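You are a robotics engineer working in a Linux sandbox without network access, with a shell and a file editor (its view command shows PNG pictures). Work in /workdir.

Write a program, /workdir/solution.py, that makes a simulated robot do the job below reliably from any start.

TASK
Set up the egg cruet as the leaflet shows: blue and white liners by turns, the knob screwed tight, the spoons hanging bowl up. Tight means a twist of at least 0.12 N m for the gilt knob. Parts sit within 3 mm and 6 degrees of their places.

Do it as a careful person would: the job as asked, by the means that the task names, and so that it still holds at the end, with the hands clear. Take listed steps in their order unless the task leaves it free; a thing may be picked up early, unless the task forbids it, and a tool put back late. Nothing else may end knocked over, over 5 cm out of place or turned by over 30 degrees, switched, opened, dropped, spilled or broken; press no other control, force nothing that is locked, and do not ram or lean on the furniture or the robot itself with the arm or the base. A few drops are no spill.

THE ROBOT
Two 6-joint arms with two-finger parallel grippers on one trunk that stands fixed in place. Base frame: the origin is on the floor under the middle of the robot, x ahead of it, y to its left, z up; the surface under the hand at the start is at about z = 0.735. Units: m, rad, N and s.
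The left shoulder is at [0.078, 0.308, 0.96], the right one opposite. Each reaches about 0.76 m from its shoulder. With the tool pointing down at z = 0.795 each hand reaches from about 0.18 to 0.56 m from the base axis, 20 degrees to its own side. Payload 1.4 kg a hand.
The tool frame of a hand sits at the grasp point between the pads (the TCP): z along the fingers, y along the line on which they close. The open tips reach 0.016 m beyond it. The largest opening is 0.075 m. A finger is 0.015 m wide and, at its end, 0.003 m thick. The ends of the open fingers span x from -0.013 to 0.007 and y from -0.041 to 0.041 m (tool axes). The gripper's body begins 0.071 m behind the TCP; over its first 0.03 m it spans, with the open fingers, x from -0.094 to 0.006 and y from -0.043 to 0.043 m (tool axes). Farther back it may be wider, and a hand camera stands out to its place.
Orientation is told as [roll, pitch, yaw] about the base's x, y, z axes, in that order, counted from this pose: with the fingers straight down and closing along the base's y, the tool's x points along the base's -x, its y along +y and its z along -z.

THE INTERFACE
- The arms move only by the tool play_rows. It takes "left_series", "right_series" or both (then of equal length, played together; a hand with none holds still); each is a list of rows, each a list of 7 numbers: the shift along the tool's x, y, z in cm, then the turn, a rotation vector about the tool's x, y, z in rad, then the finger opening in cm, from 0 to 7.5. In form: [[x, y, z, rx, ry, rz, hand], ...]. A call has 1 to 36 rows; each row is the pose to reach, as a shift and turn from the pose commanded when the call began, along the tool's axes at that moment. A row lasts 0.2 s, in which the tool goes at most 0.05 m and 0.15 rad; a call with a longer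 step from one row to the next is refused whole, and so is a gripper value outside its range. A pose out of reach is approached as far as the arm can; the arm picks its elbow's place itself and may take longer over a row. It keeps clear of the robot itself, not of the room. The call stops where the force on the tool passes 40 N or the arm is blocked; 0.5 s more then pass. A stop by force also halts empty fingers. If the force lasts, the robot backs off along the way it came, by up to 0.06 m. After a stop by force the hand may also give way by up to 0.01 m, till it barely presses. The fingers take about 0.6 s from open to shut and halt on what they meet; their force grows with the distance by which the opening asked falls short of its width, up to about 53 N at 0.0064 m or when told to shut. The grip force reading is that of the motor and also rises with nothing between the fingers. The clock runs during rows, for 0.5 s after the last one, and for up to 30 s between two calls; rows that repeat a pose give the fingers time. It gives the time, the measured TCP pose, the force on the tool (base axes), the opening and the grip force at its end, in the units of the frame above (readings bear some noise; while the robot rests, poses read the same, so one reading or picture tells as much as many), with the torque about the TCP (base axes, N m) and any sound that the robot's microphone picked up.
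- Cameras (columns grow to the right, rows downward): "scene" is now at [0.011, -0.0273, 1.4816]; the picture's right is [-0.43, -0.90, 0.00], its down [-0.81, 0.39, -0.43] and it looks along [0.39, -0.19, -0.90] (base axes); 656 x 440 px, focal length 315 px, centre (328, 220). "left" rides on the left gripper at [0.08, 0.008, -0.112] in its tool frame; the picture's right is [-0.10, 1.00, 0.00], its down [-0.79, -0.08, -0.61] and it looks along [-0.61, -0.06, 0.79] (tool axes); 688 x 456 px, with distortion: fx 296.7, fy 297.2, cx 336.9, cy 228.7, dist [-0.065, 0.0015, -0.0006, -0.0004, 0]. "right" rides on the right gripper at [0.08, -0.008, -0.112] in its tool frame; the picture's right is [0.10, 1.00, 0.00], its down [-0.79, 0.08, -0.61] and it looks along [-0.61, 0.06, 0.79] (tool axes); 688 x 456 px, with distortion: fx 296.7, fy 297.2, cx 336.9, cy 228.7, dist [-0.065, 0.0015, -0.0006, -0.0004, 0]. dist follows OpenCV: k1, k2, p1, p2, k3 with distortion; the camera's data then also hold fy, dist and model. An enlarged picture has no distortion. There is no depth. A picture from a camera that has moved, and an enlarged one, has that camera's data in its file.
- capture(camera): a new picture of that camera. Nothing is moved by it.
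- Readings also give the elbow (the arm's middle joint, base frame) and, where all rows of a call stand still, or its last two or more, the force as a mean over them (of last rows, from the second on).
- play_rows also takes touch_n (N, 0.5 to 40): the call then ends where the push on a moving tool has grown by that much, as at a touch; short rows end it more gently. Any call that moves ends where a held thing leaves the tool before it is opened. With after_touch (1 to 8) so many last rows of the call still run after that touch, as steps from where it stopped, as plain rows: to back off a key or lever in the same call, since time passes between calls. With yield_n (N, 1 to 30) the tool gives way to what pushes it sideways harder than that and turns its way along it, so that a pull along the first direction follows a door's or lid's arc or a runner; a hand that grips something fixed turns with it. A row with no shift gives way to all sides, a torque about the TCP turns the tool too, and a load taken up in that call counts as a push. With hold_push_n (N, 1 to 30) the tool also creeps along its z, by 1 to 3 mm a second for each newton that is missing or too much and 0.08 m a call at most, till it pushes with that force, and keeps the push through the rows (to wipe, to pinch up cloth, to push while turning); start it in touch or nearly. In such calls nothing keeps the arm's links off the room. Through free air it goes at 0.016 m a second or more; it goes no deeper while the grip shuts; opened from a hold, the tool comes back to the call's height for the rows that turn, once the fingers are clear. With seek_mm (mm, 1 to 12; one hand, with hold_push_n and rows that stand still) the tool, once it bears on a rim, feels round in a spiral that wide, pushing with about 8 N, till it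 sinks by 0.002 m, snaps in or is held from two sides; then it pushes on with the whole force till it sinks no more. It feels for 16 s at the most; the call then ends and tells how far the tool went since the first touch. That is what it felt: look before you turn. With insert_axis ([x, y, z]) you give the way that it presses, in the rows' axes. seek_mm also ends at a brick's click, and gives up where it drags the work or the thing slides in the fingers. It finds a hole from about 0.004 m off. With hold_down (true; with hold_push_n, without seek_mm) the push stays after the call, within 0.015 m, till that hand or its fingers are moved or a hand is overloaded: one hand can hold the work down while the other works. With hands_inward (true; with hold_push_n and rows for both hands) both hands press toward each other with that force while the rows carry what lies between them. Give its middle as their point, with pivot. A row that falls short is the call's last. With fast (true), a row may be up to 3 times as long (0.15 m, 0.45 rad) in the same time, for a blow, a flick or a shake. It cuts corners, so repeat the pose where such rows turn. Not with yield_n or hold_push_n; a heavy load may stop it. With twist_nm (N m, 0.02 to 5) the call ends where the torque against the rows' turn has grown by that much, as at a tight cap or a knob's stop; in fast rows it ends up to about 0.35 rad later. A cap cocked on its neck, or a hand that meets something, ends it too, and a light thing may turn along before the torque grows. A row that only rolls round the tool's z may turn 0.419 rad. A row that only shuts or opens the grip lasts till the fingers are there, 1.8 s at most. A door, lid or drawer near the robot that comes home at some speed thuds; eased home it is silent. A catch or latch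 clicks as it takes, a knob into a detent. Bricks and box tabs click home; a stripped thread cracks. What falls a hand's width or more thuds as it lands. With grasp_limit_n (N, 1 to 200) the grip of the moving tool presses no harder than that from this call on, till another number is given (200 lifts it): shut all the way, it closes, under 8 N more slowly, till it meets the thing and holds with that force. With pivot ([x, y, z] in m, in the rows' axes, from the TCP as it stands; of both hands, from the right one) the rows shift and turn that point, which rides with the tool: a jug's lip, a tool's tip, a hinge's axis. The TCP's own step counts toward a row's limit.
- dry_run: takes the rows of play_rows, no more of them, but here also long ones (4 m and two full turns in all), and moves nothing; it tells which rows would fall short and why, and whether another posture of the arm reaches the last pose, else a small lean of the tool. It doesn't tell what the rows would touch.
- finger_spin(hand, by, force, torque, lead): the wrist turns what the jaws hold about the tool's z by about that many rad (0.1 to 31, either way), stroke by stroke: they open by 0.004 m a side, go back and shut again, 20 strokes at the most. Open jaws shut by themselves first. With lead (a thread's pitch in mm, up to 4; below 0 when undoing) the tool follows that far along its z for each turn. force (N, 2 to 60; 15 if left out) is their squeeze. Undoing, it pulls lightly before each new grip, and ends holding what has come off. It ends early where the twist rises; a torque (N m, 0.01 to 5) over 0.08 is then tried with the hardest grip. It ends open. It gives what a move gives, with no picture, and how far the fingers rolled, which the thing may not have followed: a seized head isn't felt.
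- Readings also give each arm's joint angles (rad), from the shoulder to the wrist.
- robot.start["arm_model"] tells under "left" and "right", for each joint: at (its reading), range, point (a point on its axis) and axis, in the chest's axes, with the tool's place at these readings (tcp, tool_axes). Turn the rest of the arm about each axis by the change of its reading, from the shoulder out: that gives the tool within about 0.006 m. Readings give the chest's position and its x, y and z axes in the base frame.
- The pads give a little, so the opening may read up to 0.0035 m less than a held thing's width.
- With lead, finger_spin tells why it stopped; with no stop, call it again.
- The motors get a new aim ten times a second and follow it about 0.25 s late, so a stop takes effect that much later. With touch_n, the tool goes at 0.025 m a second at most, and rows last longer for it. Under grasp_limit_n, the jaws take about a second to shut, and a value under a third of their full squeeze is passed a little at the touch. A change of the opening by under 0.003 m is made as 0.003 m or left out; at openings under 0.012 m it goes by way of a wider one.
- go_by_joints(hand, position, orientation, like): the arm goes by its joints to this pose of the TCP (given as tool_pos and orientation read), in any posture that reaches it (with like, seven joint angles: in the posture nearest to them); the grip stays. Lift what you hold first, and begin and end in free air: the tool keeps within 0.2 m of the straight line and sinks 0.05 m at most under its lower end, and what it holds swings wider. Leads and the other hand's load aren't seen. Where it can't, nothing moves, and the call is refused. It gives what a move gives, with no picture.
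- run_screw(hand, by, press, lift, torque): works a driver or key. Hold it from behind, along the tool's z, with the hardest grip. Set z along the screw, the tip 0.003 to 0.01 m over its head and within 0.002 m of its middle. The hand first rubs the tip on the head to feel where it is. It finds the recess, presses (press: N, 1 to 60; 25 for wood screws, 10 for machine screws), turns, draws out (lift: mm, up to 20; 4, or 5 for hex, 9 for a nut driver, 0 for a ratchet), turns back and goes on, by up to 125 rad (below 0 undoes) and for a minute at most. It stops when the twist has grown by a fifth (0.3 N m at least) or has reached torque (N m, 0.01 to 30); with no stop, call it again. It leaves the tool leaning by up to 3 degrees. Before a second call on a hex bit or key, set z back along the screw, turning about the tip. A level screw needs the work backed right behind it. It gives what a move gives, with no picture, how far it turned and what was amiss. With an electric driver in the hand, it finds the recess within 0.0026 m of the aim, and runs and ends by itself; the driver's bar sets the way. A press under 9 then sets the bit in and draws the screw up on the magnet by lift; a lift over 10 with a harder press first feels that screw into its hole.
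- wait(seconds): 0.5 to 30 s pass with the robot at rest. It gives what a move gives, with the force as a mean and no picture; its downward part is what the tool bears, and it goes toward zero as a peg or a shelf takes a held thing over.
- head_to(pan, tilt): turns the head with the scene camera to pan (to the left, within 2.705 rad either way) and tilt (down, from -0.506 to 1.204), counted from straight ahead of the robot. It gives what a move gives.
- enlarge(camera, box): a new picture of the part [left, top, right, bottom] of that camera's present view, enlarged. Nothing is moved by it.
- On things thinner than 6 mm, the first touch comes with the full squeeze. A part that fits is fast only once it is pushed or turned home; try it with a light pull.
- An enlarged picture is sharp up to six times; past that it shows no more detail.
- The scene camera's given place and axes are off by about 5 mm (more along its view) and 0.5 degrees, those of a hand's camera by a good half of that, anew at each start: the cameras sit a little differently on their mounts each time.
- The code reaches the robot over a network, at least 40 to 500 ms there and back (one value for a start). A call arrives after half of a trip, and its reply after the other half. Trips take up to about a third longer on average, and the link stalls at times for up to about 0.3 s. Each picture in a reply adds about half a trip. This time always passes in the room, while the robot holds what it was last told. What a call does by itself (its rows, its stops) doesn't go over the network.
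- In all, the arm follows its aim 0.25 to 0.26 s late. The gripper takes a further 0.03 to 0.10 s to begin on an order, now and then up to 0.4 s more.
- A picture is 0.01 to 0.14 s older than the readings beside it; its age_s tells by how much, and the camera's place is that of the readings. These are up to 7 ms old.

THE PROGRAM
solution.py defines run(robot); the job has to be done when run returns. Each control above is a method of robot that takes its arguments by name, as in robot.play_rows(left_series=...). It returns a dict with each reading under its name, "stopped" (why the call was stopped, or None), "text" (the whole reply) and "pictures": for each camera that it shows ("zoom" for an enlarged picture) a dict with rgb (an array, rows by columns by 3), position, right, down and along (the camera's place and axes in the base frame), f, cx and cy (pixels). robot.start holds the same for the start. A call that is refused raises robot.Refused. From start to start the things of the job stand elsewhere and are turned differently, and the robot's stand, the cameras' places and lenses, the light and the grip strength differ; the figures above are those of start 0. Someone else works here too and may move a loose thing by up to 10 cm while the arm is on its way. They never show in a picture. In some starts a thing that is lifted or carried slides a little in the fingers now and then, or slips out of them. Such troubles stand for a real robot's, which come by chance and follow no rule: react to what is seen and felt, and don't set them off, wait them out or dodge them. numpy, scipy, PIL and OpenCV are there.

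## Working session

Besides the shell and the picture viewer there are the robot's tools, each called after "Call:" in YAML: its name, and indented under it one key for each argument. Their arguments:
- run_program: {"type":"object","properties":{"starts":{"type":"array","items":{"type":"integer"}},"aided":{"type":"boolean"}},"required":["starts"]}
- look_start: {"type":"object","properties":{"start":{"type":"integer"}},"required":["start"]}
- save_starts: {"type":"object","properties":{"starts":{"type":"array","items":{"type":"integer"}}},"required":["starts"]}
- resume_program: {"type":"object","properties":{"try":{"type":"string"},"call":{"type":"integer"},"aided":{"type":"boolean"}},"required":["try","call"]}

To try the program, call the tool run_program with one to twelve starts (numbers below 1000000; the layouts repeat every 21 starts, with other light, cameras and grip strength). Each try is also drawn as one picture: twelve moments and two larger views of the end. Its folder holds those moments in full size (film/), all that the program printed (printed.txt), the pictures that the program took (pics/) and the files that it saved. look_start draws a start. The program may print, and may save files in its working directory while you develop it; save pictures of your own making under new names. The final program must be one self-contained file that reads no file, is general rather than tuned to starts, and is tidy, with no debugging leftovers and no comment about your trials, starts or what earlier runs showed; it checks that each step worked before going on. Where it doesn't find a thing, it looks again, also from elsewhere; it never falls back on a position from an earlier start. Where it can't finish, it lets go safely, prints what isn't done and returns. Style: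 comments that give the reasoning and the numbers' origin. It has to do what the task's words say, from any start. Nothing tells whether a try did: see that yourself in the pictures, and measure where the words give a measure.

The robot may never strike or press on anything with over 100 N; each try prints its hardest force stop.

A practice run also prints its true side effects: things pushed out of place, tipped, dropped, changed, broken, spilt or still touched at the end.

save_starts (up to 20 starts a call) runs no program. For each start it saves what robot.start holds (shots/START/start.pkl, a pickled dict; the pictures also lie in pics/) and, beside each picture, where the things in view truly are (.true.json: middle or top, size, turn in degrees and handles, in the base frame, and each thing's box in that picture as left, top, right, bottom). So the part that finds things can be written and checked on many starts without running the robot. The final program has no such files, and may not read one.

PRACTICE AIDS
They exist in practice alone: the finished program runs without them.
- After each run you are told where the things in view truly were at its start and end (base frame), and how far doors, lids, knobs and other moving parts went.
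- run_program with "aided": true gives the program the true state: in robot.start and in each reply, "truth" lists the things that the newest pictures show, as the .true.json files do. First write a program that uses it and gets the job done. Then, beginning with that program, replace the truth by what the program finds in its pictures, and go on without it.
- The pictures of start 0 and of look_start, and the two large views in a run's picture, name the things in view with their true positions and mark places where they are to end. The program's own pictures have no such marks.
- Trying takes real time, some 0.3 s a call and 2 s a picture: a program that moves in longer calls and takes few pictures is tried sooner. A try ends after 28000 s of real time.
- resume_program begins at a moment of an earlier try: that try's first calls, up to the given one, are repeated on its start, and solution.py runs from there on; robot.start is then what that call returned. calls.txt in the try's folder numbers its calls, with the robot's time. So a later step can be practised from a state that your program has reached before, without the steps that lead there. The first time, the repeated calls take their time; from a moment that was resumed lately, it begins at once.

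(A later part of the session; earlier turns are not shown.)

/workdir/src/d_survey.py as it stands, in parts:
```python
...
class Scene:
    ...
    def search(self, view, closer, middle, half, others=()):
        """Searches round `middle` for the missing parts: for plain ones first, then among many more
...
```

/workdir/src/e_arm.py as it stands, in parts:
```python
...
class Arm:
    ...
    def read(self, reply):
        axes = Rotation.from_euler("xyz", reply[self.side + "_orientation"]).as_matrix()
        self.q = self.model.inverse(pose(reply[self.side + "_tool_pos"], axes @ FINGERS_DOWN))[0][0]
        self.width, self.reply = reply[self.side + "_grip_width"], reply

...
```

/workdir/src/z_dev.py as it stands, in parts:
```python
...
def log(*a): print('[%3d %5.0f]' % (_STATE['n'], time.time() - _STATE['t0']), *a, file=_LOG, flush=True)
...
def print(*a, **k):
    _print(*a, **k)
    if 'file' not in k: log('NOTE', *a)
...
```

```bash
cd /workdir && cat src/b_shapes.py
```

```text
# ---------------------------------------------------------------- solids that shapes are made of

PLAIN, GILT, DARK = range(3)  # an edge is any change of colour, the end of gilt or the end of black


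def along(a, b, spacing):
    """The middles of equal stretches from a to b, none longer than spacing."""
    count = int(np.ceil(np.linalg.norm(b - a) / spacing))
    return a + (np.arange(count)[:, None] + 0.5) / count * (b - a)


class Lathe:
    """A turned solid. Its section is listed as (r, z) in mm, from the axis round the outside and
    back. Pictures show the circles of the corners `rims`, the sides of the faces `flanks`, and the
    corners `contours` where they are on the silhouette. Gilt solids show their whole silhouette."""

    CELL = 0.2 * MM

    def __init__(self, section, rims=(), flanks=(), contours=None, tint=PLAIN):
        self.section, self.tint = np.array(section, float) * MM, tint
        run = np.diff(self.section, axis=0)
        self.normals = run[:, ::-1] * [1, -1] / np.linalg.norm(run, axis=1, keepdims=True)
        self.rims, self.flanks = rims, range(len(run)) if tint == GILT else flanks
        self.contours = contours or range(1, len(run) if tint == GILT else 0)
        self.low, self.high = self.section[:, 1].min(), self.section[:, 1].max()
        self.radius = self.section[:, 0].max()
        cells = np.round((self.section - [0, self.low]) / self.CELL).astype(np.int32)
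        self.filled = cv2.fillPoly(np.zeros(cells.max(0)[::-1] + 2, np.uint8), [cells], 1)

    def surface(self, spacing):
        rings = np.vstack([along(a, b, spacing) for a, b in zip(self.section, self.section[1:])]
                          + [self.section])
        return np.vstack([polar(r, np.linspace(0, 2 * np.pi, int(7 * r / spacing) + 2), z)
                          for r, z in rings])

    def edges(self, eye, spacing):
        """Points on the edges seen from eye, the edges' directions and the outward normals."""
        bearing, found = np.arctan2(eye[1], eye[0]), [np.zeros((0, 9))]
        for i in (*self.rims, *self.contours):
            (r, z), faces = self.section[i], self.normals[[i - 1, i % len(self.normals)]]
            count = int(np.clip(2 * np.pi * r / spacing, 16, 160))
            angle = bearing + np.arange(count) * 2 * np.pi / count
            if i in self.contours:  # on the silhouette one face is turned to the eye, one away
                front = [np.sum(polar(a, angle, b) * (eye - polar(r, angle, z)), 1) > 0
                         for a, b in faces]
                angle = angle[front[0] != front[1]]
            out = faces.sum(0) / np.linalg.norm(faces.sum(0))
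            found.append(np.c_[polar(r, angle, z), polar(1, angle + np.pi / 2),
                               polar(out[0], angle, out[1])])
        for i in self.flanks:
            a, b = self.normals[i]
            r, z = along(*self.section[i:i + 2], spacing).T
            cosine = (a * r + b * (z - eye[2])) / (a * flat(eye) + 1e-12)  # where sight grazes
            r, z, cosine = (v[np.abs(cosine) < 0.97] for v in (r, z, cosine))
            for angle in (bearing + np.arccos(cosine), bearing - np.arccos(cosine)):
                found.append(np.c_[polar(r, angle, z), polar(-b, angle, a), polar(a, angle, b)])
        return np.split(np.vstack(found), 3, axis=1)

    def hides(self, points, eye):
        ray = eye - points
        with np.errstate(all="ignore"):  # the stretch of each ray inside the bounding cylinder
            ends = (np.array([[self.low], [self.high]]) - points[:, 2]) / ray[:, 2]
            middle = -np.sum(points[:, :2] * ray[:, :2], 1) / flat(ray) ** 2
            half = np.sqrt(middle ** 2 + (self.radius ** 2 - flat(points) ** 2) / flat(ray) ** 2)
            first = np.maximum(np.maximum(ends.min(0), middle - half), 0)
            last = np.minimum(np.minimum(ends.max(0), middle + half), 1)
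        hidden = first < last
        steps = np.linspace(first[hidden], last[hidden], 40, axis=1)[..., None]
        inside = points[hidden, None] + steps * ray[hidden, None]
        hidden[hidden] = self.filled[np.round((inside[..., 2] - self.low) / self.CELL).astype(int),
                                     np.round(flat(inside) / self.CELL).astype(int)].any(1)
        return hidden


class Block:
    """A convex solid round the given corners (mm). Pictures show the `lines`: (from, to, outward)."""

    def __init__(self, corners, lines=(), tint=PLAIN):
        self.corners, self.tint = np.array(corners, float) * MM, tint
        self.hull = ConvexHull(self.corners)
        self.lines = np.reshape(lines, (-1, 3, 3)) * [[MM], [MM], [1]]

    def surface(self, spacing):
        points = [self.corners]
        for a, b, c in self.corners[self.hull.simplices]:
            count = int(max(map(np.linalg.norm, (b - a, c - a, c - b))) / spacing) + 1
            i, j = np.tril_indices(count + 1)
            points.append(a + (np.outer(i, b - a) + np.outer(j, c - b)) / count)
        return np.vstack(points)

    def edges(self, eye, spacing):
        found = [np.r_[point, b - a, out] for a, b, out in self.lines
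                 for point in along(a, b, spacing)]
        return np.split(np.reshape(found, (-1, 9)), 3, axis=1)

    def hides(self, points, eye):
        normals, offsets = self.hull.equations[:, :3], self.hull.equations[:, 3]
        rise = (eye - points) @ normals.T + 1e-12
        crossing = -(points @ normals.T + offsets) / rise
        first = np.where(rise < 0, crossing, 0).max(1, initial=0)
        return first < np.where(rise > 0, crossing, 1).min(1, initial=1)


def box(xs, ys, zs):
    return [(x, y, z) for x in xs for y in ys for z in zs]


class Shape:
    """Solids, each with the (possibly stretching) transform that puts it in the shape's frame.
    grain: how far the true outline may stray from theirs."""

    def __init__(self, name, pieces, grain=0.4 * MM):
        self.name, self.grain = name, grain
        self.pieces = [p if isinstance(p, tuple) else (p, np.eye(4)) for p in pieces]

    @cached_property
    def cloud(self):
        return self.surface(1.5 * MM)

    @cached_property
    def middle(self):
        return self.cloud.mean(0)

    def surface(self, spacing):
        points = np.vstack([carry(T, solid.surface(spacing)) for solid, T in self.pieces])
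        return points[np.unique(np.round(points / (0.7 * spacing)), axis=0, return_index=True)[1]]

    def at(self, T):
        return [(solid, T @ place) for solid, place in self.pieces]


# ---------------------------------------------------------------- the things of the job
# All sizes are in mm, measured on pictures from several sides and rounded. Each thing's frame has
# its origin in the middle of its foot and z up its axis; the stand's origin is on top of its plate.

MAT, TABLE = -16 * MM, -24 * MM  # their heights, from the top of the plate
PEG_PLACES = [pose(polar(78 * MM, (30 + 60 * k) * DEG)) for k in range(6)]
HOLE_PLACES = list(spun(np.arange(6) * 60 * DEG) @ pose([-40 * MM, 0, 0]))  # x points inward

PLATE = Lathe([(0, -16), (110.5, -16), (110.5, -8), (104, 1.2), (101, 0), (0, 0)], rims=[3])
POST = Lathe([(0, 0), (20, 0), (19, 3), (7, 13), (10, 35), (7, 72), (13, 83), (13, 85), (7, 85),
              (7, 91), (3, 91), (3, 101), (0, 101)])
PEG = Lathe([(0, 2), (3.5, 2), (3.5, 10.5), (2.5, 12), (0, 12)], contours=[2, 3], tint=GILT)
STAND = Shape("stand", [PLATE, POST] + [(PEG, place) for place in PEG_PLACES])

CUP = Shape("cup", [Lathe(
    [(0, 0), (18.2, 0), (18.2, 1.6), (10.5, 6), (7.5, 12), (7.5, 16.5), (13, 19), (18, 23),
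     (21.6, 28), (21.6, 40.5), (22.6, 41.5), (22.6, 42.8), (19.4, 42.8), (19, 28), (0, 24)],
    rims=[2, 11, 12], flanks=[8])])
LINER = Lathe([(0, 0), (17.2, 1.3), (17.9, 20.6), (20, 24.8), (20.6, 34.8), (18.2, 34.8), (16, 4),
               (0, 3)], rims=[1, 4, 5], flanks=[1, 2, 3])
BLUE_LINER, WHITE_LINER = Shape("blue liner", [LINER]), Shape("white liner", [LINER])

DISC = Lathe([(0, 0), (50, 0.9), (49.8, 5), (14, 5), (14, 18.8), (8.4, 18.8), (8.4, 6), (0, 6)],
             rims=[1, 2, 4, 5])
HOLE = Lathe([(0, 4), (3.4, 4), (3.4, 5), (0, 5)], rims=[2])
RING_DISC, RING_HOLES = Shape("ring", [DISC]), Shape("ring", [(HOLE, place) for place in HOLE_PLACES])
RING = Shape("ring", RING_DISC.pieces + RING_HOLES.pieces)

BORE = Lathe([(0, 0), (3.4, 0), (3.4, 0.5), (0, 0.5)], rims=[1])
DOME = [(11.4, 17.9), (13.1, 21.3), (13.1, 32.6), (10.8, 36.6), (6.1, 39.1), (0, 40.7)]
KNOB = Shape("knob", [BORE, Lathe([(0, 0), (7, 0), (7.6, 0.9), (7.6, 13.9), *DOME], tint=GILT)],
             grain=0.9 * MM)  # it is fluted
# On the post the knob's stem stands before its own mirror image, so only the head has an outline.
KNOB_HEAD = Shape("knob", [Lathe([(0, 17.9), *DOME], tint=GILT)], KNOB.grain)

# The tip mirrors whatever lies behind it, so the outline is that of the stem and the collar.
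HANDLE = Lathe([(0, 0), (2.4, 3.6), (2.4, 7.6), (2.15, 12), (2.15, 72), (6.25, 72), (6.25, 74),
                (2.55, 77.2), (2.55, 80.6), (0, 80.6)], rims=[6, 7], flanks=[1, 2, 3], contours=[5])
BOWL = Lathe([(0, 0), (3.9, 0.5), (7.2, 1.6), (9.4, 2.8), (11, 3.9), (11, 4.5), (0, 4.5)], tint=GILT)
SPOON = Shape("spoon", [HANDLE, (BOWL, pose(np.array([2.2, 0, 95.3]) * MM,  # a dish drawn out long
                                            [[0, 0, -1], [0, 1, 0], [1.43, 0, 0]]))])


def border(corners):
    """The sides of a flat face as lines of a Block."""
    corners = np.array(corners, float)
    return [(a, b, a + b - 2 * corners.mean(0)) for a, b in zip(corners, np.roll(corners, 1, 0))]


SLOT_PLACES = [pose([0, (k - 2.5) * 50 * MM, 0]) for k in range(6)]
RACK = Shape("rack", [Block(
    box((-14, 14), (-139, 139), (0, 46)),
    border([(-14, -139, 46), (-14, 139, 46), (14, 139, 46), (14, -139, 46)])
    + [((-14, -139, 0), (-14, 139, 0), (-1, 0, 0))])]
    + [(HOLE, shifted(place, 41 * MM * UP)) for place in SLOT_PLACES])
FULL_RACK = Shape("rack", RACK.pieces + [piece for slot in SLOT_PLACES for piece in SPOON.at(slot)])
LEAFLET = Shape("leaflet", [(Block(
    box((0, 3), (-214, 214), (0, 303)),
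    border([(0, -214, 0), (0, 214, 0), (0, 214, 303), (0, -214, 303)])),
    pose(rotation=turn([0, 40 * DEG, 0])))])

# The leaflet's steps, in its order. A seat is a pose on the stand and the depth over which the part
# slides onto it. The knob's seat is where its thread starts.
Seat = namedtuple("Seat", "shape place entry")
STEPS = [
    [Seat(CUP, place, 12 * MM) for place in PEG_PLACES],
    [Seat((BLUE_LINER, WHITE_LINER)[k % 2], shifted(place, 24 * MM * UP), 19 * MM)
     for k, place in enumerate(PEG_PLACES)],
    [Seat(RING, pose(85 * MM * UP), 16 * MM)],
    [Seat(KNOB, pose(97 * MM * UP), 5 * MM)],
    [Seat(SPOON, shifted(place, 18 * MM * UP), 72 * MM) for place in HOLE_PLACES],
]
SEATS = sum(STEPS, [])
KIT = Counter(seat.shape for seat in SEATS)


# ---------------------------------------------------------------- the hand, in its tool frame

def finger(way):
    """One finger (way: 1 or -1 along y) with the jaws shut; its lines are the outline that the
    hand's camera sees round the tip."""
    corners = [(x, way * y, z) for z, back, thick in ((16, -5, 3), (0, -17, 5), (-12, -26, 7))
               for x in (back, 7) for y in (0, thick)]
    lines = [((3.6, 0, 14.9), (-5.5, 0, 14.4), (0, -1, 0)), ((-5.5, 0, 14.4), (-24.7, 0, -10), (0, -1, 0)),
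             ((5, 0.3, 16.7), (5, 2.3, 16.7), (0, 0, 1)), ((7, 2.4, 13), (7, 6.2, -8), (0, 1, 0))]
    root = [(x, way * y, z) for z, back, thick in ((-12, -26, 7), (-58, -82, 30))
            for x in (back, 6) for y in (0, thick)]
    return Block(corners), Block(root), Block(box((0, 1), (0, 1), (-90, -91)), np.array(lines) * [1, way, 1], DARK)


FINGERS = {way: finger(way) for way in (1, -1)}
PALM = [Block(box((-94, 6), (-52, 52), (-100, -60))),
        (Lathe([(0, -260), (42, -260), (42, -190), (31, -170), (31, -100), (0, -100)]),
         pose([-44 * MM, 0, 0])),  # the gripper's motor and the wrist, round the roll axis
        Block(box((-15, 70), (-18, 18), (-138, -112))),  # the camera's bracket
        Block(box((62, 114), (-30, 30), (-146, -100)))]  # the camera, on either hand


@cache
def hand_shape(millimetres):
    """The hand with its jaws open by so many mm."""
    return Shape("hand", PALM + [(block, pose([0, way * millimetres * MM / 2, 0]))
                                 for way in FINGERS for block in FINGERS[way][:2]])


def finger_lines(opening):
    return Shape("fingers", [(FINGERS[way][2], pose([0, way * opening / 2, 0])) for way in FINGERS])


# The robot's own deck and the foot of an arm, in the base frame.
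DECK = Shape("deck", [Block(box((-100, 165), (-420, 420), (850, 860)))]
             + [(Lathe([(0, 860), (48, 860), (48, 1000), (0, 1000)]), pose([0.06, y, 0])) for y in (0.3, -0.3)])
```

```bash
cd /workdir && cat > t41.py <<'E'
import pickle, sys, numpy as np
np.set_printoptions(precision=3, suppress=True, linewidth=170)
L = pickle.load(open('runs/%s/lag.pkl' % sys.argv[1], 'rb'))
a, b = int(sys.argv[2]), int(sys.argv[3])
for n, side, aim, lead, q, r, F, load in L:
    if a <= n <= b: print(n, side[0], 'q', q, 'q-aim(mrad)', ((q - aim) * 1000).round(0), F, (r or '')[:20], load)
E
python t41.py 027_start6 113 138; sed -n 1,174p src/a_core.py | grep -n -A75 "^class Chain"
```

```text
113 r q [-1.368 -0.062  1.889  1.114  1.588 -0.079] q-aim(mrad) [-1. -0. -5.  1. -1.  1.] [0.5, -2.6, 2.2]  False
118 r q [ 0.058  1.202  0.834  1.378  1.947 -0.132] q-aim(mrad) [  4.  -2.   6. -63.  -0.  -1.] [-5.6, -0.9, 0.4]  False
120 r q [ 0.044  1.22   0.859  1.379  1.933 -0.112] q-aim(mrad) [  2.  11.  -6. -50.   2.   1.] [-7.9, -1.4, 0.4]  False
121 r q [ 0.045  1.24   0.871  1.381  1.925 -0.11 ] q-aim(mrad) [ 2. 10. -6. -3. -3.  2.] [-1.6, -0.1, -0.2]  False
123 r q [ 0.048  1.185  0.832  1.383  1.925 -0.11 ] q-aim(mrad) [  1.   5. -11. -82.   0.   1.] [-9.0, -1.0, -1.0]  False
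124 r q [ 0.044  1.174  0.86   1.391  1.919 -0.111] q-aim(mrad) [  -1.    3.   -8. -125.   -5.    2.] [-8.1, 0.3, -1.5]  False
125 r q [-1.36  -0.064  1.893  1.114  1.593 -0.075] q-aim(mrad) [ 8. -3. -2.  0.  4.  4.] [1.4, -0.1, 0.2]  False
130 r q [ 0.056  1.207  0.825  1.379  1.948 -0.134] q-aim(mrad) [  2.   3.  -4. -62.   1.  -3.] [0.8, -0.4, -0.1]  False
132 r q [ 0.045  1.279  0.757  1.363  1.938 -0.103] q-aim(mrad) [   1.    1.    5. -153.   -1.   -2.] [-0.2, 0.5, -1.7]  False
133 r q [ 0.047  1.293  0.762  1.365  1.939 -0.1  ] q-aim(mrad) [   1.  -10.   -7. -150.   -1.    1.] [-0.8, -0.6, 0.6]  False
135 r q [ 0.044  1.273  0.739  1.357  1.928 -0.097] q-aim(mrad) [ -3.   8. -15. -52.  -9.   3.] [-2.9, -0.1, -1.5]  True
136 r q [ 0.051  1.254  0.786  1.373  1.942 -0.099] q-aim(mrad) [  1.  -1.   9. -84.  -3.   3.] [0.3, 0.2, -2.3]  True
137 r q [ 0.666 -0.144  2.693 -0.673  1.459 -0.014] q-aim(mrad) [ 2.  4.  4. 10. -5.  3.] [0.7, -0.2, 1.2]  True
138 l q [ 0.959 -0.193  2.234  0.383  1.678  0.109] q-aim(mrad) [ 2.  8. -5.  0.  2.  7.] [0.2, 0.3, 0.9]  False
120:class Chain:
121-    """One arm as robot.start["arm_model"] gives it; works on many postures at once. The joints are
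122-    a swivel, three parallel hinges, a side hinge and a roll whose axis meets that of the last."""
123-
124-    JOINTS = [0, 1, 3, 4, 5, 6]  # the third of the seven listed joints does not move
125-
126-    def __init__(self, start, side, offsets=0.0, footing=np.eye(4)):
127-        model = start["arm_model"][side]
128-        chest = footing @ pose(start["chest position"], np.array(start["chest axes"]).T)
129-        self.zero = np.array(model["at"])[self.JOINTS] - offsets
130-        self.low, self.high = np.array(model["range"])[self.JOINTS].T
131-        self.points = carry(chest, np.array(model["point"])[self.JOINTS])
132-        axes = np.array(model["axis"])[self.JOINTS] @ chest[:3, :3].T
133-        self.axes = axes / np.linalg.norm(axes, axis=1, keepdims=True)
134-        self.tool = chest @ pose(model["tcp"], turn(rotvec(np.array(model["tool_axes"]).T)))
135-
136-    def forward(self, q):
137-        q = np.atleast_2d(q)
138-        T = np.tile(np.eye(4), (len(q), 1, 1))
139-        for axis, point, angle in zip(self.axes, self.points, (q - self.zero).T):
140-            joint = np.tile(np.eye(4), (len(q), 1, 1))
141-            joint[:, :3, :3] = turn(angle[:, None] * axis)
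142-            joint[:, :3, 3] = point - joint[:, :3, :3] @ point
143-            T = T @ joint
144-        return T @ self.tool
145-
146-    def inverse(self, goals):
147-        """The elbow-up posture for each goal, or the nearest one that the joints allow, and the
148-        reserve (m) to the end of reach or of a joint's range (below 0: the goal is missed)."""
149-        swivel, hinge, _, _, side, roll = self.axes
150-        base, shoulder, elbow, wrist, on_side, on_roll = self.points
151-        centre = on_roll + roll * ((on_side - on_roll) @ roll)
152-        motion = np.reshape(goals, (-1, 4, 4)) @ inv(self.tool)
153-        moved = motion[:, :3, :3] @ centre + motion[:, :3, 3]
154-        q0 = angle_about(swivel, np.cross(hinge, UP), moved - base)
155-        back = turn(-q0[:, None] * swivel)
156-        R, moved = back @ motion[:, :3, :3], (back @ (moved - base)[..., None])[..., 0] + base
157-        # Only the side hinge can take the roll axis out of the plane of the three hinges.
158-        way = np.sign(np.cross(side, roll) @ hinge)
159-        q4 = way * (np.arcsin(np.clip(R @ roll @ hinge, -1, 1)) - np.arcsin(roll @ hinge))
160-        bent = turn(q4[:, None] * side)
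161-        pitch = angle_about(hinge, bent @ roll, R @ roll)
162-        q5 = angle_about(roll, hinge @ R, hinge @ bent)
163-        span = moved - turn(pitch[:, None] * hinge) @ (centre - wrist) - shoulder
164-        upper, lower = (np.linalg.norm(np.cross(v, hinge)) for v in (elbow - shoulder, wrist - elbow))
165-        distance = np.linalg.norm(np.cross(span, hinge), axis=1)
166-        longest = upper + lower - 4 * MM  # the joints get too quick where the arm is straight
167-        cosine = (np.minimum(distance, longest) ** 2 - upper ** 2 - lower ** 2) / (2 * upper * lower)
168-        bend = np.arccos(np.clip(cosine, -1, 1)) - angle_about(hinge, elbow - shoulder, wrist - elbow)
169-        q1 = angle_about(hinge, elbow - shoulder + turn(bend[:, None] * hinge) @ (wrist - elbow), span)
170-        q = self.zero + np.c_[q0, q1, bend, pitch - q1 - bend, q4, q5]
171-        q = wrap(q - (self.low + self.high) / 2) + (self.low + self.high) / 2
172-        to_stop = np.minimum(q - self.low, self.high - q).min(1) - 0.02
173-        reserve = np.minimum(longest - distance, 0.15 * to_stop)  # 0.15 m: about the hand's length
174-        return np.clip(q, self.low + 0.02, self.high - 0.02), reserve
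```

```bash
cd /workdir && cat src/f_plan.py
```

```text
# ---------------------------------------------------------------- choosing hand and grip

PAD = np.array([-1, 0, 10]) * MM  # the middle of the pads' last 12 mm, in the tool frame
TIP_CORNERS = np.array([[-5, 0, 16], [7, 0, 16]]) * MM
WRIST = np.array([-44, 0, -220]) * MM
KNOB_WIDTH = 27 * MM  # across its head
JAW_PLAY = 14 * MM  # the jaws come down this much wider than the thing
HOVER = 35 * MM  # from this high over a grip the camera sees the whole thing, and no finger is near it

# A grip closes across the thing's axis. It is pitched against that axis and turned about it.
PITCHES = np.arange(-180, 180, 5) * DEG
TURNS = spun(np.arange(24) * 15 * DEG)

# What each of the TURNS costs, with one row for each way in which the thing can sit in the jaws.
ROUND = np.zeros((1, 24))
SIXFOLD = np.where(np.arange(24) % 4 == np.arange(4)[:, None], 0, np.inf)
# A spoon's bowl is held by its edges (rows 0 and 2) or, more firmly, by its faces. Those turn into
# line with the pads from 30 degrees off. The leaflet shows all hollows facing outward.
OFF_LINE = np.abs(wrap(np.arange(24) - 6 * np.arange(4)[:, None], 24))
SPOON_TAKING = np.where(OFF_LINE <= [[0], [2], [0], [2]],
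                        0.03 * OFF_LINE ** 2 + [[0.3], [0], [0.3], [0]], np.inf)
SPOON_SETTING = np.where(OFF_LINE == 0, 0, 0.7 + 0.03 * OFF_LINE)

# widths: between the pads, for each row; height: of PAD on the axis; lowest: the tips stay above it;
# squeeze: in N
Handling = namedtuple("Handling", "widths height lowest squeeze taking setting")
LINER_HANDLING = Handling([41.2 * MM], 30 * MM, 23 * MM, 20, ROUND, ROUND)
HANDLING = {
    CUP: Handling([45.2 * MM], 36 * MM, 0.0, 25, ROUND, ROUND),
    BLUE_LINER: LINER_HANDLING,
    WHITE_LINER: LINER_HANDLING,
    RING: Handling([28 * MM] * 4, 13 * MM, 8 * MM, 40, SIXFOLD, SIXFOLD),
    KNOB: Handling([41.2 * MM], 27 * MM, 0.0, 30, ROUND, ROUND),
    SPOON: Handling([22 * MM, 4.5 * MM] * 2, 95 * MM, 0.0, 25, SPOON_TAKING, SPOON_SETTING),
}

# The pitches (degrees) between which the camera sees a part's foot meet its seat: below them the
# fingers hide it, above them the view is too flat, or the tip of a spoon is out of the picture.
SEEN_FROM = {SPOON: (-17, 52), KNOB: (-7, 72)}

# Where a part is or is to go: its pose, how far it rises to come clear, and the seat if it is one.
Place = namedtuple("Place", "pose entry seat")
# grip: the tool's pose in the thing's frame; end_cost: the part of the cost that falls on the place
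Plan = namedtuple("Plan", "cost end_cost arm thing grip place")


def grip_at(shape, pitch):
    """The tool's pose on an upright thing, closing along its y and pitched about that line."""
    handling, R = HANDLING[shape], leaning(0, pitch)
    below = -((TIP_CORNERS - PAD) @ R[2]).min()
    return pose(max(handling.height, handling.lowest + below) * UP - R @ PAD, R)


@cache
def all_grips(shape):
    """By pitch and turn. After the pitches come two grips on the ends, for a thing that lies
    crosswise so far out that the fingers have to point at it."""
    grips = [grip_at(shape, pitch) for pitch in PITCHES]
    for way in (1, -1) if shape is not SPOON else ():
        R = leaning(0, np.pi / 2) @ turn(way * np.pi / 2 * UP)
        grips.append(pose(shape.cloud[:, 2].max() / 2 * UP - R @ PAD, R))
    return TURNS[None] @ np.array(grips)[:, None]


def pose_costs(arm, width, tools, entry, terrain, margin=3 * MM):
    """How good each tool pose is to come down to from above `entry`: inf if it can't be done. Far
    from things and from the end of reach is good, and so are level jaws and a straight wrist."""
    costs = np.full(tools.shape[:-2], np.inf)
    fine = (np.abs(tools[..., 2, 1]) < 0.3) & (tools[..., 2, 2] < -0.35)
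    if fine.any():
        raised = tools[fine]
        raised[:, 2, 3] += max(entry + 0.015, HOVER)
        (q, low), (_, high) = arm.chain.inverse(tools[fine]), arm.chain.inverse(raised)
        reserve = np.minimum(low, high)
        costs[fine] = (np.exp(-np.maximum(reserve, 0) / (8 * MM)) + 3 * raised[:, 2, 1] ** 2
                       + 0.6 * (1 + raised[:, 2, 2]) + 0.02 * q[:, 5] ** 2
                       + 0.05 * (q[:, 4] - np.pi / 2) ** 2 + np.where(reserve > margin, 0, np.inf))
    fine = np.isfinite(costs)
    if fine.any():
        room = terrain.room(tools[fine], hand_cloud(round((width + JAW_PLAY) / MM)))
        costs[fine] += np.where(room > max(margin, 0), 3 * crowding(room), np.inf)
    return costs


def grip_costs(arms, shape, place, terrain):
    """The cost of each grip on a thing at this place, by arm, pitch, row and turn."""
    tools, widths = place.pose @ all_grips(shape), HANDLING[shape].widths
    costs = {width: [pose_costs(arm, width, tools, place.entry, terrain) for arm in arms]
             for width in set(widths)}
    costs = np.stack([costs[width] for width in widths], 2)
    if place.seat:
        grips = all_grips(shape)[:, 0]
        pitches = np.arctan2(grips[:, 0, 2], -grips[:, 2, 2])
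        low, high = np.multiply(SEEN_FROM.get(shape, (-42, 67)), DEG)
        extreme = np.abs(2 * pitches - low - high) / (high - low)
        costs += np.where(extreme < 1, 0.7 * extreme ** 4, np.inf)[:, None, None]
    return costs


def move_costs(shape, starts, ends):
    """For each pair of places, given by their grip costs, the cost of the best grip for both."""
    starts, ends = ((np.array(costs) + extra).min(-1).reshape(len(costs), -1) for costs, extra
                    in ((starts, HANDLING[shape].taking), (ends, HANDLING[shape].setting)))
    return (starts[:, None] + ends).min(2)


def best_plan(arms, thing, start, end, place):
    handling = HANDLING[thing.shape]
    end = (end + handling.setting).min(-1)
    costs = start + handling.taking + end[..., None]
    arm, pitch, row, turn_ = np.unravel_index(np.argmin(costs), costs.shape)
    return Plan(costs.min(), end[arm, pitch, row], arms[arm], thing,
                all_grips(thing.shape)[pitch, turn_], place)


class Planner:
    """Finds the next move. Each move takes one part and sets it down, in one grip."""

    DETOUR = 2.0  # what a second move costs: as much as passing 2 mm from a thing

    def __init__(self, scene, arms):
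        self.scene, self.arms, self.random = scene, arms, np.random.default_rng(0)

    def terrain(self, *without):
        return Terrain([thing for thing in self.scene.things if thing not in without],
                       self.scene.middle[2])

    def terrain_for(self, arm):
        """All things, and the other hand."""
        hands = [Thing(hand_shape(60), other.tool) for other in self.arms if other is not arm]
        return Terrain(self.scene.things + hands, self.scene.middle[2])

    def terrain_at(self, T):
        """All but a part at T and what it is in or on, which the fingers are meant to come close to."""
        return self.terrain(*[thing for thing in self.scene.things
                              if flat(thing.pose[:3, 3] - T[:3, 3]) < 0.012])

    def place_of(self, thing):
        return Place(thing.pose, self.terrain(thing).depth(carry(thing.pose, thing.shape.cloud)), None)

    def places(self, seats):
        return [Place(self.scene.pose_on(seat), seat.entry, seat) for seat in seats]

    def spare_places(self, shape, tilt=np.pi / 2):
        """Ways to put the part down on the mat. The knob is too top-heavy to be stood up there."""
        upright = [] if shape in (KNOB, SPOON) else [resting(shape, 0, 0)]
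        lying = [] if shape is RING else [resting(shape, tilt, k * np.pi / 4) for k in range(8)]
        return [Place(shifted(T, spot), 0.0, None)
                for spot in self.scene.free_spots(5) for T in upright + lying]

    def costs_at(self, shape, place):
        return grip_costs(self.arms, shape, place, self.terrain_at(place.pose))

    def next_move(self, seats, whim):
        """Pairs the loose parts with the seats and picks a pair. `whim` is how much
        chance may weigh in, so that a move that has failed is not tried the same way for ever."""
        shapes, plans, stuck = dict.fromkeys(seat.shape for seat in seats), [], []
        loose = self.scene.loose(*shapes)  # one that has fallen onto the stand is in the way: it goes first
        loose = [thing for thing in loose if flat(thing.middle - self.scene.middle) < 0.11] or loose
        for shape in shapes:
            things = [thing for thing in loose if thing.shape is shape]
            if not things:
                continue
            goals = self.places([seat for seat in seats if seat.shape is shape])
            starts = [self.costs_at(shape, self.place_of(thing)) for thing in things]
            for start in starts:
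                start += whim * sum(self.random.random(size) for size in np.diag(start.shape).clip(1))
            ends = [self.costs_at(shape, goal) for goal in goals]
            costs = move_costs(shape, starts, ends)
            ways = [[flat(thing.middle - goal.pose[:3, 3]) ** 2 for goal in goals] for thing in things]
            for i, j in zip(*linear_sum_assignment(np.minimum(costs, 20) + ways)):
                plans.append(best_plan(self.arms, things[i], starts[i], ends[j], goals[j]))
                stuck.append((things[i], starts[i], ends))
        if not plans:
            raise NotFound(f"no {seats[0].shape.name} is to be seen")
        easy = [plan for plan in plans if plan.cost < 2 * self.DETOUR + 2 * whim]
        if easy:  # as the work goes on, parts get easier to take and seats harder to get at
            return min(easy, key=lambda plan: plan.cost - 2 * plan.end_cost)
        best = min(plans + [self.detour(*case) for case in stuck], key=lambda plan: plan.cost)
        if not np.isfinite(best.cost):
            raise Trouble(f"no hand can bring the {best.thing.shape.name} to its place")
        return best

    def detour(self, thing, start, ends):
        """The first move of the best way by up to three stops on the mat, where the part can be
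        taken anew: from another side or by the other hand."""
        shape, places, terrain = thing.shape, self.spare_places(thing.shape), self.terrain(thing)
        stops = [grip_costs(self.arms, shape, place, terrain) for place in places]
        between, rest = move_costs(shape, stops, stops), move_costs(shape, stops, ends).min(1)
        for _ in range(2):
            rest = np.minimum(rest, (between + rest).min(1) + self.DETOUR)
        costs = move_costs(shape, [start], stops)[0] + rest + self.DETOUR
        k = np.argmin(costs)
        return best_plan(self.arms, thing, start, stops[k], places[k])._replace(cost=costs[k])

    def stroke(self, knob):
        """The arm, the grip to begin with and the angle for turning the knob as far as may be in one
        go. A pitch of 10 degrees or so keeps the arm nearly still, and the camera off the cups."""
        costs = self.costs_at(KNOB, Place(knob.pose, 0.0, knob.seat))[:, :len(PITCHES), 0]
        costs += ((PITCHES - 12 * DEG) / (20 * DEG))[:, None] ** 2
        for count in range(11, 2, -1):
            sums = sum(np.roll(costs, k, -1) for k in range(count))  # over so many turns, clockwise
            if np.isfinite(sums).any():
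                arm, pitch, first = np.unravel_index(np.argmin(sums), sums.shape)
                return self.arms[arm], all_grips(KNOB)[pitch, first], (count - 1) * 15 * DEG
        raise Trouble("no hand can turn the knob")
```

```bash
cd /workdir && cat > t42.py <<'E'
import pickle, sys, glob, numpy as np
np.set_printoptions(precision=2, suppress=True, linewidth=170)
S = pickle.load(open('shots/0/start.pkl', 'rb'))
print(np.array(S['arm_model']['right']['range']).T, np.array(S['arm_model']['left']['range']).T)
rows = []
for f in sorted(glob.glob('runs/*/lag.pkl')):
    try: L = pickle.load(open(f, 'rb'))
    except Exception: continue
    for e in L:
        if len(e) != 8: continue
        n, side, aim, lead, q, r, F, load = e
        if not r: rows.append((f[5:-8], n, side, aim, q))
print(len(rows))
A = np.array([r[3] for r in rows]); Q = np.array([r[4] for r in rows]); E = (Q - A) * 1000
for lo in np.arange(-1.6, 1.7, 0.1):
    m = (A[:, 3] >= lo) & (A[:, 3] < lo + 0.1)
    if m.any(): print('%.1f' % lo, m.sum(), 'err3 p1,p50,p99', np.percentile(E[m, 3], [0, 5, 50, 95, 100]).round(0))
big = np.abs(E).max(1) > 45
for r, e in zip(np.array(rows, object)[big], E[big]):
    if not r[0].startswith('027'): print(r[0], r[1], r[2][0], r[3], e.round(0))
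E
python t42.py | head -120
```

```text
[[-2.58 -1.54  0.    0.03 -1.54  0.03 -2.06]
 [ 3.02  2.06  0.    3.05  1.54  3.11  2.06]] [[-2.58 -1.54  0.    0.03 -1.54  0.03 -2.06]
 [ 3.02  2.06  0.    3.05  1.54  3.11  2.06]]
5371
-1.3 4 err3 p1,p50,p99 [ 5.  6. 20. 41. 44.]
-1.2 4 err3 p1,p50,p99 [ 36.  39.  85. 157. 165.]
-1.1 3 err3 p1,p50,p99 [25. 27. 46. 56. 57.]
-1.0 4 err3 p1,p50,p99 [-4. -4. -1. 19. 22.]
-0.9 22 err3 p1,p50,p99 [-27.   3.   9. 112. 142.]
-0.8 21 err3 p1,p50,p99 [-45. -39.  11.  65. 135.]
-0.7 13 err3 p1,p50,p99 [ -7.  -0.  13.  97. 208.]
-0.6 41 err3 p1,p50,p99 [-20.   1.  14.  53. 121.]
-0.5 51 err3 p1,p50,p99 [-37. -13.   9.  20.  43.]
-0.4 33 err3 p1,p50,p99 [-12.  -7.  11.  20. 196.]
-0.3 21 err3 p1,p50,p99 [-11.  -8.   9.  19.  23.]
-0.2 18 err3 p1,p50,p99 [ -7.  -5.   4.  66. 188.]
-0.1 50 err3 p1,p50,p99 [-15.  -4.   9.  29.  44.]
0.0 32 err3 p1,p50,p99 [-22.  -6.   5.  16.  21.]
0.1 43 err3 p1,p50,p99 [-10.  -6.   5.  45. 188.]
0.2 81 err3 p1,p50,p99 [-8. -4.  4. 44. 85.]
0.3 137 err3 p1,p50,p99 [-20.  -7.   1.  29. 235.]
0.4 250 err3 p1,p50,p99 [-113. -100.   -0.   27.  179.]
0.5 266 err3 p1,p50,p99 [-112.   -9.    0.   18.  228.]
0.6 350 err3 p1,p50,p99 [-71.  -9.   1.  17. 692.]
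0.7 335 err3 p1,p50,p99 [-153.  -15.    0.   15.  614.]
0.8 415 err3 p1,p50,p99 [-32.  -8.   1.  25. 504.]
0.9 757 err3 p1,p50,p99 [-94. -13.  -0.  15. 391.]
1.0 655 err3 p1,p50,p99 [-180.  -43.    0.   22.  338.]
1.1 1051 err3 p1,p50,p99 [-175.  -10.   -1.   15.  241.]
1.2 421 err3 p1,p50,p99 [-98. -11.   0.  29. 199.]
1.3 160 err3 p1,p50,p99 [-86. -14.  -0.  57. 210.]
1.4 80 err3 p1,p50,p99 [-134.  -64.   -4.   36.  109.]
1.5 53 err3 p1,p50,p99 [-153. -135.  -28.    0.    0.]
021_start4 60 r [0.32 0.12 2.24 0.15 1.76 0.4 ] [ 6. -1. -7. 45.  3.  2.]
022_start12 282 l [ 1.1   0.95  0.48  1.46  1.45 -0.48] [  1. -16.  48. -23.  -1.  -2.]
022_start4 104 l [0.71 0.83 0.57 1.52 1.92 1.28] [  2.  27. -45. -14.   4.   2.]
023_start12 276 r [ 0.62  0.28  1.75  1.15  1.59 -0.64] [ -0.  33.  40. -66. -19.  -4.]
023_start12 277 r [ 0.62  0.25  1.7   1.21  1.61 -0.64] [ -0.  49.  38. -66. -29.  -2.]
023_start12 278 r [0.52 0.37 1.68 1.18 1.57 0.04] [  2.  47.  27. -85.  -0.   3.]
023_start12 285 r [0.52 0.36 1.62 1.25 1.56 0.01] [ -1.  48.  43. -98.   4.  -5.]
023_start12 290 r [0.52 0.4  1.6  1.22 1.57 0.01] [ -1.  51.  37. -93.   5.  -5.]
023_start12 291 r [0.52 0.35 1.55 1.32 1.56 0.01] [  0.  49.  33. -86.   6.  -1.]
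023_start12 292 r [-1.36 -0.02  1.89  1.16  1.57 -0.01] [  3.  46.  33. -42.   9.  -4.]
023_start12 298 r [-0.93  0.27  1.82  1.08  1.37 -1.01] [ -4.  31.  37. -59. -33.  -8.]
023_start12 299 r [-0.93  0.24  1.78  1.14  1.4  -1.  ] [ -5.  51.  53. -79. -55. -15.]
023_start12 300 r [-1.36 -0.02  1.89  1.16  1.57 -0.01] [-14.  49.  62. -74. -38.  -7.]
023_start14 370 r [ 0.42  1.07  0.53  1.52  1.44 -0.14] [ -1. -17.  40. -85.  -2.  -3.]
023_start14 371 r [ 0.42  1.08  0.52  1.52  1.44 -0.13] [  1.   3.   4. -88.   2.  -0.]
023_start14 372 r [ 0.42  1.05  0.57  1.52  1.43 -0.14] [ -0.  -1.  -6. -78.  -1.  -0.]
023_start14 373 r [ 0.42  1.05  0.64  1.52  1.43 -0.13] [ -1. -16. -17. -63.  -3.   0.]
023_start14 374 r [ 0.42  1.06  0.5   1.52  1.43 -0.13] [  -1.   15.   -8. -128.    1.   -0.]
023_start14 375 r [ 0.42  1.03  0.56  1.52  1.43 -0.13] [ -0. -10.   3. -71.   0.  -1.]
023_start14 384 r [ 0.42  1.03  0.47  1.52  1.43 -0.14] [   3.   -1.   20. -110.    2.   -1.]
023_start14 385 r [ 0.42  1.03  0.47  1.52  1.43 -0.14] [   1.   -9.   20. -107.    2.   -2.]
023_start3 353 r [0.68 0.49 1.31 1.14 1.57 0.14] [  1.  69.  37. -27.   9.   6.]
023_start3 354 r [ 0.71  0.54  1.38  1.09  1.58 -0.1 ] [  6.  50.  17. -18.   3.   5.]
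023_start3 364 r [ 0.71  0.57  1.31  1.18  1.59 -0.1 ] [  2.  50.  35. -49.   3.   1.]
023_start3 365 r [ 0.71  0.53  1.26  1.23  1.58 -0.1 ] [  4.  70.  36. -45.   1.   4.]
023_start3 366 r [-1.35 -0.11  1.95  1.14  1.61 -0.08] [ -2.  29.  35. -45.  17.  -2.]
023_start3 373 r [-0.63  0.87  1.19  1.52  1.06  0.82] [  2.  17.  21. -56.  29.   4.]
023_start3 374 r [-0.63  0.85  1.17  1.52  1.03  0.81] [  2.  36.  30. -49.  67.   1.]
023_start3 375 r [-1.35 -0.11  1.95  1.14  1.61 -0.08] [ -1.  25.  56. -61.  10.  -3.]
023_start3 393 r [-0.68  0.87  1.74  1.04  1.02  0.71] [ -59. -106.  -25.  338.  -13.  -99.]
024_start14 288 r [ 0.48  0.74  1.16  1.11  1.44 -0.96] [  7.   0.   4.   5. -11. -59.]
024_start3 501 l [0.87 0.67 1.3  1.14 1.9  1.4 ] [   3.  -20. -196.  210.    1.    1.]
024_start3 523 l [0.88 0.72 1.31 1.13 1.92 1.43] [  -4.  -66. -219.  241.  -12.  -10.]
024_start3 538 l [0.87 0.7  1.09 1.35 1.91 1.4 ] [ -3. -55. -31.  40.  -6.  -6.]
024_start3 559 l [0.87 0.73 1.31 1.11 1.91 1.4 ] [   4.  -84. -195.  240.    1.    5.]
024_start3 561 l [0.88 0.66 0.77 1.52 1.91 1.41] [  2. -46. -14.   0.  -2.   0.]
024_start3 584 l [0.78 0.66 1.19 1.01 1.67 0.27] [ -2. -51. -20.  29.  -8.   0.]
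024_start3 590 l [0.78 0.73 1.33 0.82 1.68 0.28] [ -3. -58. -15.  33.  -9.   1.]
024_start3 592 l [0.78 0.65 1.21 0.98 1.67 0.28] [ -4. -52. -21.  30.  -9.   1.]
024_start3 605 l [0.77 0.59 1.31 0.87 1.57 0.03] [  4. -56. -15.  25.  -6.   4.]
024_start3 607 l [0.77 0.69 1.36 0.77 1.59 0.03] [  2. -59.  -9.  29.  -4.   4.]
024_start3 608 l [0.77 0.7  1.41 0.7  1.58 0.03] [  2. -60.  -7.  25.  -1.   3.]
024_start3 618 l [0.79 0.67 1.13 1.02 1.69 0.22] [  0. -48. -23.  32.  -3.  -1.]
024_start3 624 l [0.79 0.65 1.17 0.98 1.69 0.22] [ -1. -48. -28.  37.  -2.  -1.]
024_start3 625 l [0.79 0.66 1.23 0.92 1.69 0.22] [ -2. -67. -29.  35.  -3.  -4.]
024_start3 632 l [0.79 0.62 1.21 0.95 1.7  0.22] [ -2. -51. -17.  25.  -5.  -1.]
024_start3 638 l [0.79 0.63 1.22 0.95 1.7  0.21] [ -1. -45. -22.  27.  -3.   0.]
024_start3 639 l [0.79 0.63 1.27 0.89 1.69 0.21] [ -0. -47. -21.  30.  -3.  -4.]
024_start3 645 l [0.79 0.67 1.46 0.65 1.7  0.23] [  0. -56. -14.  35.  -3.   0.]
024_start3 647 l [0.79 0.58 1.36 0.8  1.69 0.23] [ -3. -49. -28.  36.  -4.  -1.]
024_start3 656 l [0.27 0.73 1.18 1.21 1.94 1.55] [-10. -45. -17.  23. -28. -10.]
024_start3 659 l [0.26 0.79 1.31 1.06 1.94 1.55] [ -4. -51.  -6.  16. -25.  -8.]
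024_start3 676 l [0.89 0.63 1.14 1.32 1.91 1.36] [  1. -37. -43.  45.   4.   2.]
024_start3 677 l [0.89 0.63 1.15 1.31 1.91 1.36] [ -2. -49. -25.  32.  -4.  -8.]
024_start3 678 l [0.9  0.64 1.18 1.27 1.92 1.37] [ -1. -59. -38.  51.  -5.  -9.]
024_start3 679 l [0.9  0.59 1.05 1.41 1.91 1.36] [ -1. -42. -78.  71.  -7. -13.]
024_start3 685 l [0.9  0.67 1.11 1.33 1.93 1.38] [ -1. -56. -49.  56.  -5.  -9.]
024_start3 691 l [0.9  0.64 1.16 1.3  1.92 1.38] [ -2. -59. -50.  58.  -8.  -9.]
024_start3 692 l [0.9  0.65 1.21 1.24 1.92 1.38] [ -1. -69. -73.  87. -10.  -9.]
024_start3 693 l [0.9  0.59 1.05 1.41 1.91 1.37] [  -6.  -33. -142.  109.  -13.  -16.]
024_start3 699 l [0.89 0.7  1.11 1.31 1.94 1.38] [ -3. -61. -79.  88.  -7.  -6.]
024_start3 705 l [0.9  0.67 1.16 1.29 1.94 1.35] [ -1. -60. -86.  91. -10. -11.]
024_start3 706 l [0.9  0.67 1.16 1.29 1.94 1.36] [ -5. -64. -81.  87. -14. -12.]
024_start3 707 l [0.9  0.68 1.21 1.24 1.94 1.36] [  -5.  -69. -121.  133.  -14.  -11.]
024_start3 708 l [0.9  0.62 1.01 1.44 1.93 1.35] [  -9.  -44. -104.   73.  -15.  -12.]
024_start3 714 l [0.91 0.7  1.08 1.35 1.94 1.38] [ -5. -71. -55.  65.  -9.  -7.]
024_start3 720 l [0.91 0.67 1.15 1.31 1.93 1.38] [ -5. -74. -50.  63.  -9.  -9.]
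024_start3 721 l [0.91 0.67 1.2  1.25 1.93 1.39] [ -4. -78. -83.  99. -10. -10.]
024_start3 722 l [0.91 0.6  1.03 1.43 1.92 1.38] [  -9.  -59. -121.   89.  -17.  -18.]
024_start3 723 l [0.9  0.59 0.74 1.52 1.9  1.36] [  0. -51. 169.   0.   0.   0.]
024_start3 724 l [0.9  0.7  0.48 1.52 1.9  1.36] [ -2. -93. 248. -22.  -1.  -6.]
024_start3 725 l [0.9  0.69 0.48 1.52 1.9  1.35] [  0. -96. 256. -32.   1.  -2.]
024_start3 726 l [0.9  0.67 0.48 1.52 1.9  1.35] [  1. -82. 211.  -5.   1.  -1.]
024_start3 727 l [0.9  0.66 0.48 1.52 1.9  1.35] [  2. -84. 215.  -8.   1.   2.]
024_start3 728 l [0.89 0.64 0.48 1.52 1.9  1.35] [  1. -66. 175.   0.   2.   2.]
024_start3 729 l [-1.3  -0.05  1.9   1.18  1.59 -0.03] [ -50.   26. -231.  122.   85.  -69.]
024_start3 737 l [ 1.01  0.99  1.52  1.38  2.09 -0.17] [ 20. -64. 258. -66. -22.   3.]
024_start3 739 l [ 1.    1.25  1.05  1.52  2.12 -0.12] [  16. -120.  384.  -44.  -21.  -10.]
024_start3 741 l [ 1.02  1.04  1.46  1.52  2.12 -0.12] [ 18. -72. 273. -78. -17.   4.]
024_start3 742 l [-1.3  -0.05  1.9   1.18  1.59 -0.03] [ -52.   33. -238.  128.   84.  -65.]
024_start4 267 r [ 0.28  0.39  1.69  0.92  1.42 -0.58] [ -4.   8.   3. -40.  -3. -60.]
024_start4 288 l [1.3  0.57 1.11 0.84 2.3  0.85] [-123.    5. -118.  147.  -30.  -32.]
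024_start4 301 r [ 0.09  0.46  1.41  1.19  1.   -1.42] [ -8.  -4. -50.  55.   0.  -3.]
024_start4 302 r [ 0.09  0.46  1.3   1.3   1.   -1.43] [ -6.  -4. -72.  72.   0.  -9.]
024_start4 308 r [ 0.09  0.48  1.38  1.22  1.   -1.44] [ -9.  -9. -80.  90.  -4. -11.]
024_start4 314 r [ 0.1   0.48  1.42  1.17  1.   -1.42] [ -16.   -8. -117.  137.   -9.  -36.]
024_start4 315 r [ 0.1   0.48  1.46  1.12  1.01 -1.39] [ -20.  -14. -114.  145.  -15.  -46.]Exception ignored on flushing sys.stdout:
BrokenPipeError: [Errno 32] Broken pipe
```

```bash
cd /workdir && cat > t42.py <<'E'
import pickle, sys, glob, numpy as np
np.set_printoptions(precision=2, suppress=True, linewidth=170)
rows = []
for f in sorted(glob.glob('runs/*/lag.pkl')):
    if f[5:8] < sys.argv[1]: continue
    for n, side, aim, lead, q, r, F, load in pickle.load(open(f, 'rb')):
        if not r: rows.append((f[5:-8], n, side, aim, q, F))
A = np.array([r[3] for r in rows]); Q = np.array([r[4] for r in rows]); E = (Q - A) * 1000
for r, e in zip(rows, E):
    if r[3][3] > 1.41: print(r[0], r[1], r[2][0], r[3], e.round(0), r[5])
E
python t42.py 025 | head -70
```

```text
025_start0 553 r [0.34 0.39 1.37 1.48 1.93 1.89] [ 0. -5.  4. -8.  2.  3.] [-0.7, 0.7, 0.1]
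025_start0 560 r [0.33 0.42 1.37 1.49 1.91 1.89] [ 1.  2.  1. -1.  1.  3.] [-3.2, -1.9, -1.8]
025_start0 566 r [0.34 0.41 1.38 1.47 1.92 1.89] [ 2.  1.  5. -7. -2. -1.] [4.8, 2.2, 1.0]
025_start0 567 r [0.34 0.42 1.43 1.42 1.92 1.89] [  2.  -7. -20.  15.   3.  -1.] [1.3, 1.1, 5.1]
025_start0 568 r [0.34 0.41 1.33 1.51 1.93 1.89] [ 1. -2.  7. -6.  1.  0.] [0.8, 0.0, -0.3]
025_start0 574 r [0.34 0.41 1.36 1.49 1.92 1.89] [ 5. -4.  5. -3.  6.  4.] [-1.1, 0.1, -1.0]
025_start0 580 r [0.34 0.42 1.38 1.47 1.92 1.88] [ 4.  1.  3. -5. -1.  3.] [-2.0, -1.2, -0.6]
025_start0 581 r [0.34 0.42 1.38 1.47 1.92 1.88] [  2.   1.   5. -11.  -2.  -4.] [0.9, 0.7, 0.2]
025_start0 582 r [0.34 0.42 1.38 1.47 1.92 1.89] [ 1.  2.  1. -6. -2. -6.] [0.5, 0.1, -0.2]
025_start0 583 r [0.34 0.42 1.44 1.41 1.92 1.89] [ 2.  2. -5. -0. -1. -3.] [0.9, -0.4, 0.8]
025_start5 44 l [ 0.51  0.9   0.7   1.41  0.91 -1.25] [  0. -30.  15. -16.   3.   7.] [-3.9, 2.0, -0.8]
026_start6 391 r [ 0.06  1.2   0.84  1.43  1.95 -0.15] [  5. -11.  33. -47.  -1.  -3.] [3.8, -0.1, 0.2]
026_start6 393 r [ 0.04  1.28  0.73  1.49  1.94 -0.11] [   0.   -4.   21. -134.   -5.   -5.] [-6.8, -1.0, -0.4]
026_start6 394 r [ 0.05  1.29  0.78  1.52  1.94 -0.1 ] [   5.   -6.   15. -145.    1.    3.] [1.2, -0.1, 0.2]
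026_start6 396 r [ 0.05  1.25  0.79  1.41  1.94 -0.1 ] [ -1.   9.  -3. -45.  -9.   2.] [8.8, 0.3, -2.5]
026_start6 397 r [ 0.05  1.24  0.8   1.46  1.95 -0.1 ] [  5.   3.  11. -84.  -5.   2.] [-7.2, -1.0, -0.9]
026_start6 721 l [0.85 0.64 0.99 1.44 1.83 1.35] [-1. -0. 12. -9. -4. -7.] [2.2, -2.2, -0.5]
026_start8 50 l [ 0.43  0.76  1.06  1.44  0.88 -1.73] [ -4. -13.  13.  -3.  -0.  -7.] [4.3, -1.7, 1.8]
026_start8 783 l [0.89 0.62 1.04 1.41 2.   1.32] [  8.  -0. -14.  14.   2.   7.] [-3.8, 6.1, -2.5]
027_start1 398 l [0.32 1.08 1.26 1.52 1.44 0.3 ] [-20.  55. 122.   0.  79.  31.] [2.8, -0.3, 0.9]
027_start1 399 l [0.33 1.06 1.11 1.52 1.36 0.28] [-10.  80. 127.   0.  70.  21.] [-0.9, 0.9, 0.0]
027_start6 118 r [ 0.05  1.2   0.83  1.44  1.95 -0.13] [  4.  -2.   6. -63.  -0.  -1.] [-5.6, -0.9, 0.4]
027_start6 120 r [ 0.04  1.21  0.86  1.43  1.93 -0.11] [  2.  11.  -6. -50.   2.   1.] [-7.9, -1.4, 0.4]
027_start6 123 r [ 0.05  1.18  0.84  1.46  1.92 -0.11] [  1.   5. -11. -82.   0.   1.] [-9.0, -1.0, -1.0]
027_start6 124 r [ 0.04  1.17  0.87  1.52  1.92 -0.11] [  -1.    3.   -8. -125.   -5.    2.] [-8.1, 0.3, -1.5]
027_start6 130 r [ 0.05  1.2   0.83  1.44  1.95 -0.13] [  2.   3.  -4. -62.   1.  -3.] [0.8, -0.4, -0.1]
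027_start6 132 r [ 0.04  1.28  0.75  1.52  1.94 -0.1 ] [   1.    1.    5. -153.   -1.   -2.] [-0.2, 0.5, -1.7]
027_start6 133 r [ 0.05  1.3   0.77  1.52  1.94 -0.1 ] [   1.  -10.   -7. -150.   -1.    1.] [-0.8, -0.6, 0.6]
027_start6 136 r [ 0.05  1.26  0.78  1.46  1.95 -0.1 ] [  1.  -1.   9. -84.  -3.   3.] [0.3, 0.2, -2.3]
027_start8 49 l [ 0.43  0.76  1.06  1.44  0.88 -1.73] [ -3. -17.  20. -10.   3.  -4.] [1.4, -1.0, 2.1]
027_start8 144 r [-0.04  1.22  0.8   1.45  1.24  0.74] [ 8.  4. -9.  0. -1.  2.] [2.7, 0.5, -0.1]
```

```bash
cd /workdir && cat > t43.py <<'E'
import re, glob, sys, numpy as np
from collections import defaultdict
miss = defaultdict(list); rises = defaultdict(list)
for f in sorted(glob.glob('runs/*/log.txt')):
    if not sys.argv[1] <= f[5:8] <= sys.argv[2]: continue
    part = None; L = open(f).read().split('\n')
    for i, l in enumerate(L):
        m = re.search(r'TAKE (.*?) (left|right) cost.*pitch (\d+)', l)
        if m: part, pitch = m[1], int(m[3]); tries = 0
        if 'NOTE missed' in l: miss[part].append((f[5:-8], pitch))
        m = re.search(r'rise . err \[\s*(\S+)\s+(\S+)\s+(\S+)\s*\].* w (\S+)', l)
        if m and part:
            made = ' sink ' in L[i - 1] and 'LEFT' not in L[i - 1]
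            z = float(m[3])
            if z < -6: rises[part].append((f[7:-8], l[1:4], z, float(m[4])))
for k, v in miss.items(): print(k, v)
for k, v in rises.items(): print(k, v)
E
python t43.py 025 026
```

```text
spoon [('025_start0', 20), ('025_start0', 40), ('026_start1', 25)]
knob [('026_start1', 45), ('026_start2', 55), ('026_start6', 65), ('026_start6', 65), ('026_start6', 65), ('026_start8', 55), ('026_start8', 55), ('026_start8', 55), ('026_start8', 55), ('026_start8', 55), ('026_start8', 55), ('026_start8', 55)]
ring [('5_start0', '346', -7.2, 28.3), ('6_start1', '361', -6.5, 29.3), ('6_start6', '360', -7.9, 29.3)]
knob [('6_start6', '397', -13.7, 27.0), ('6_start8', '461', -6.4, 26.4)]
```

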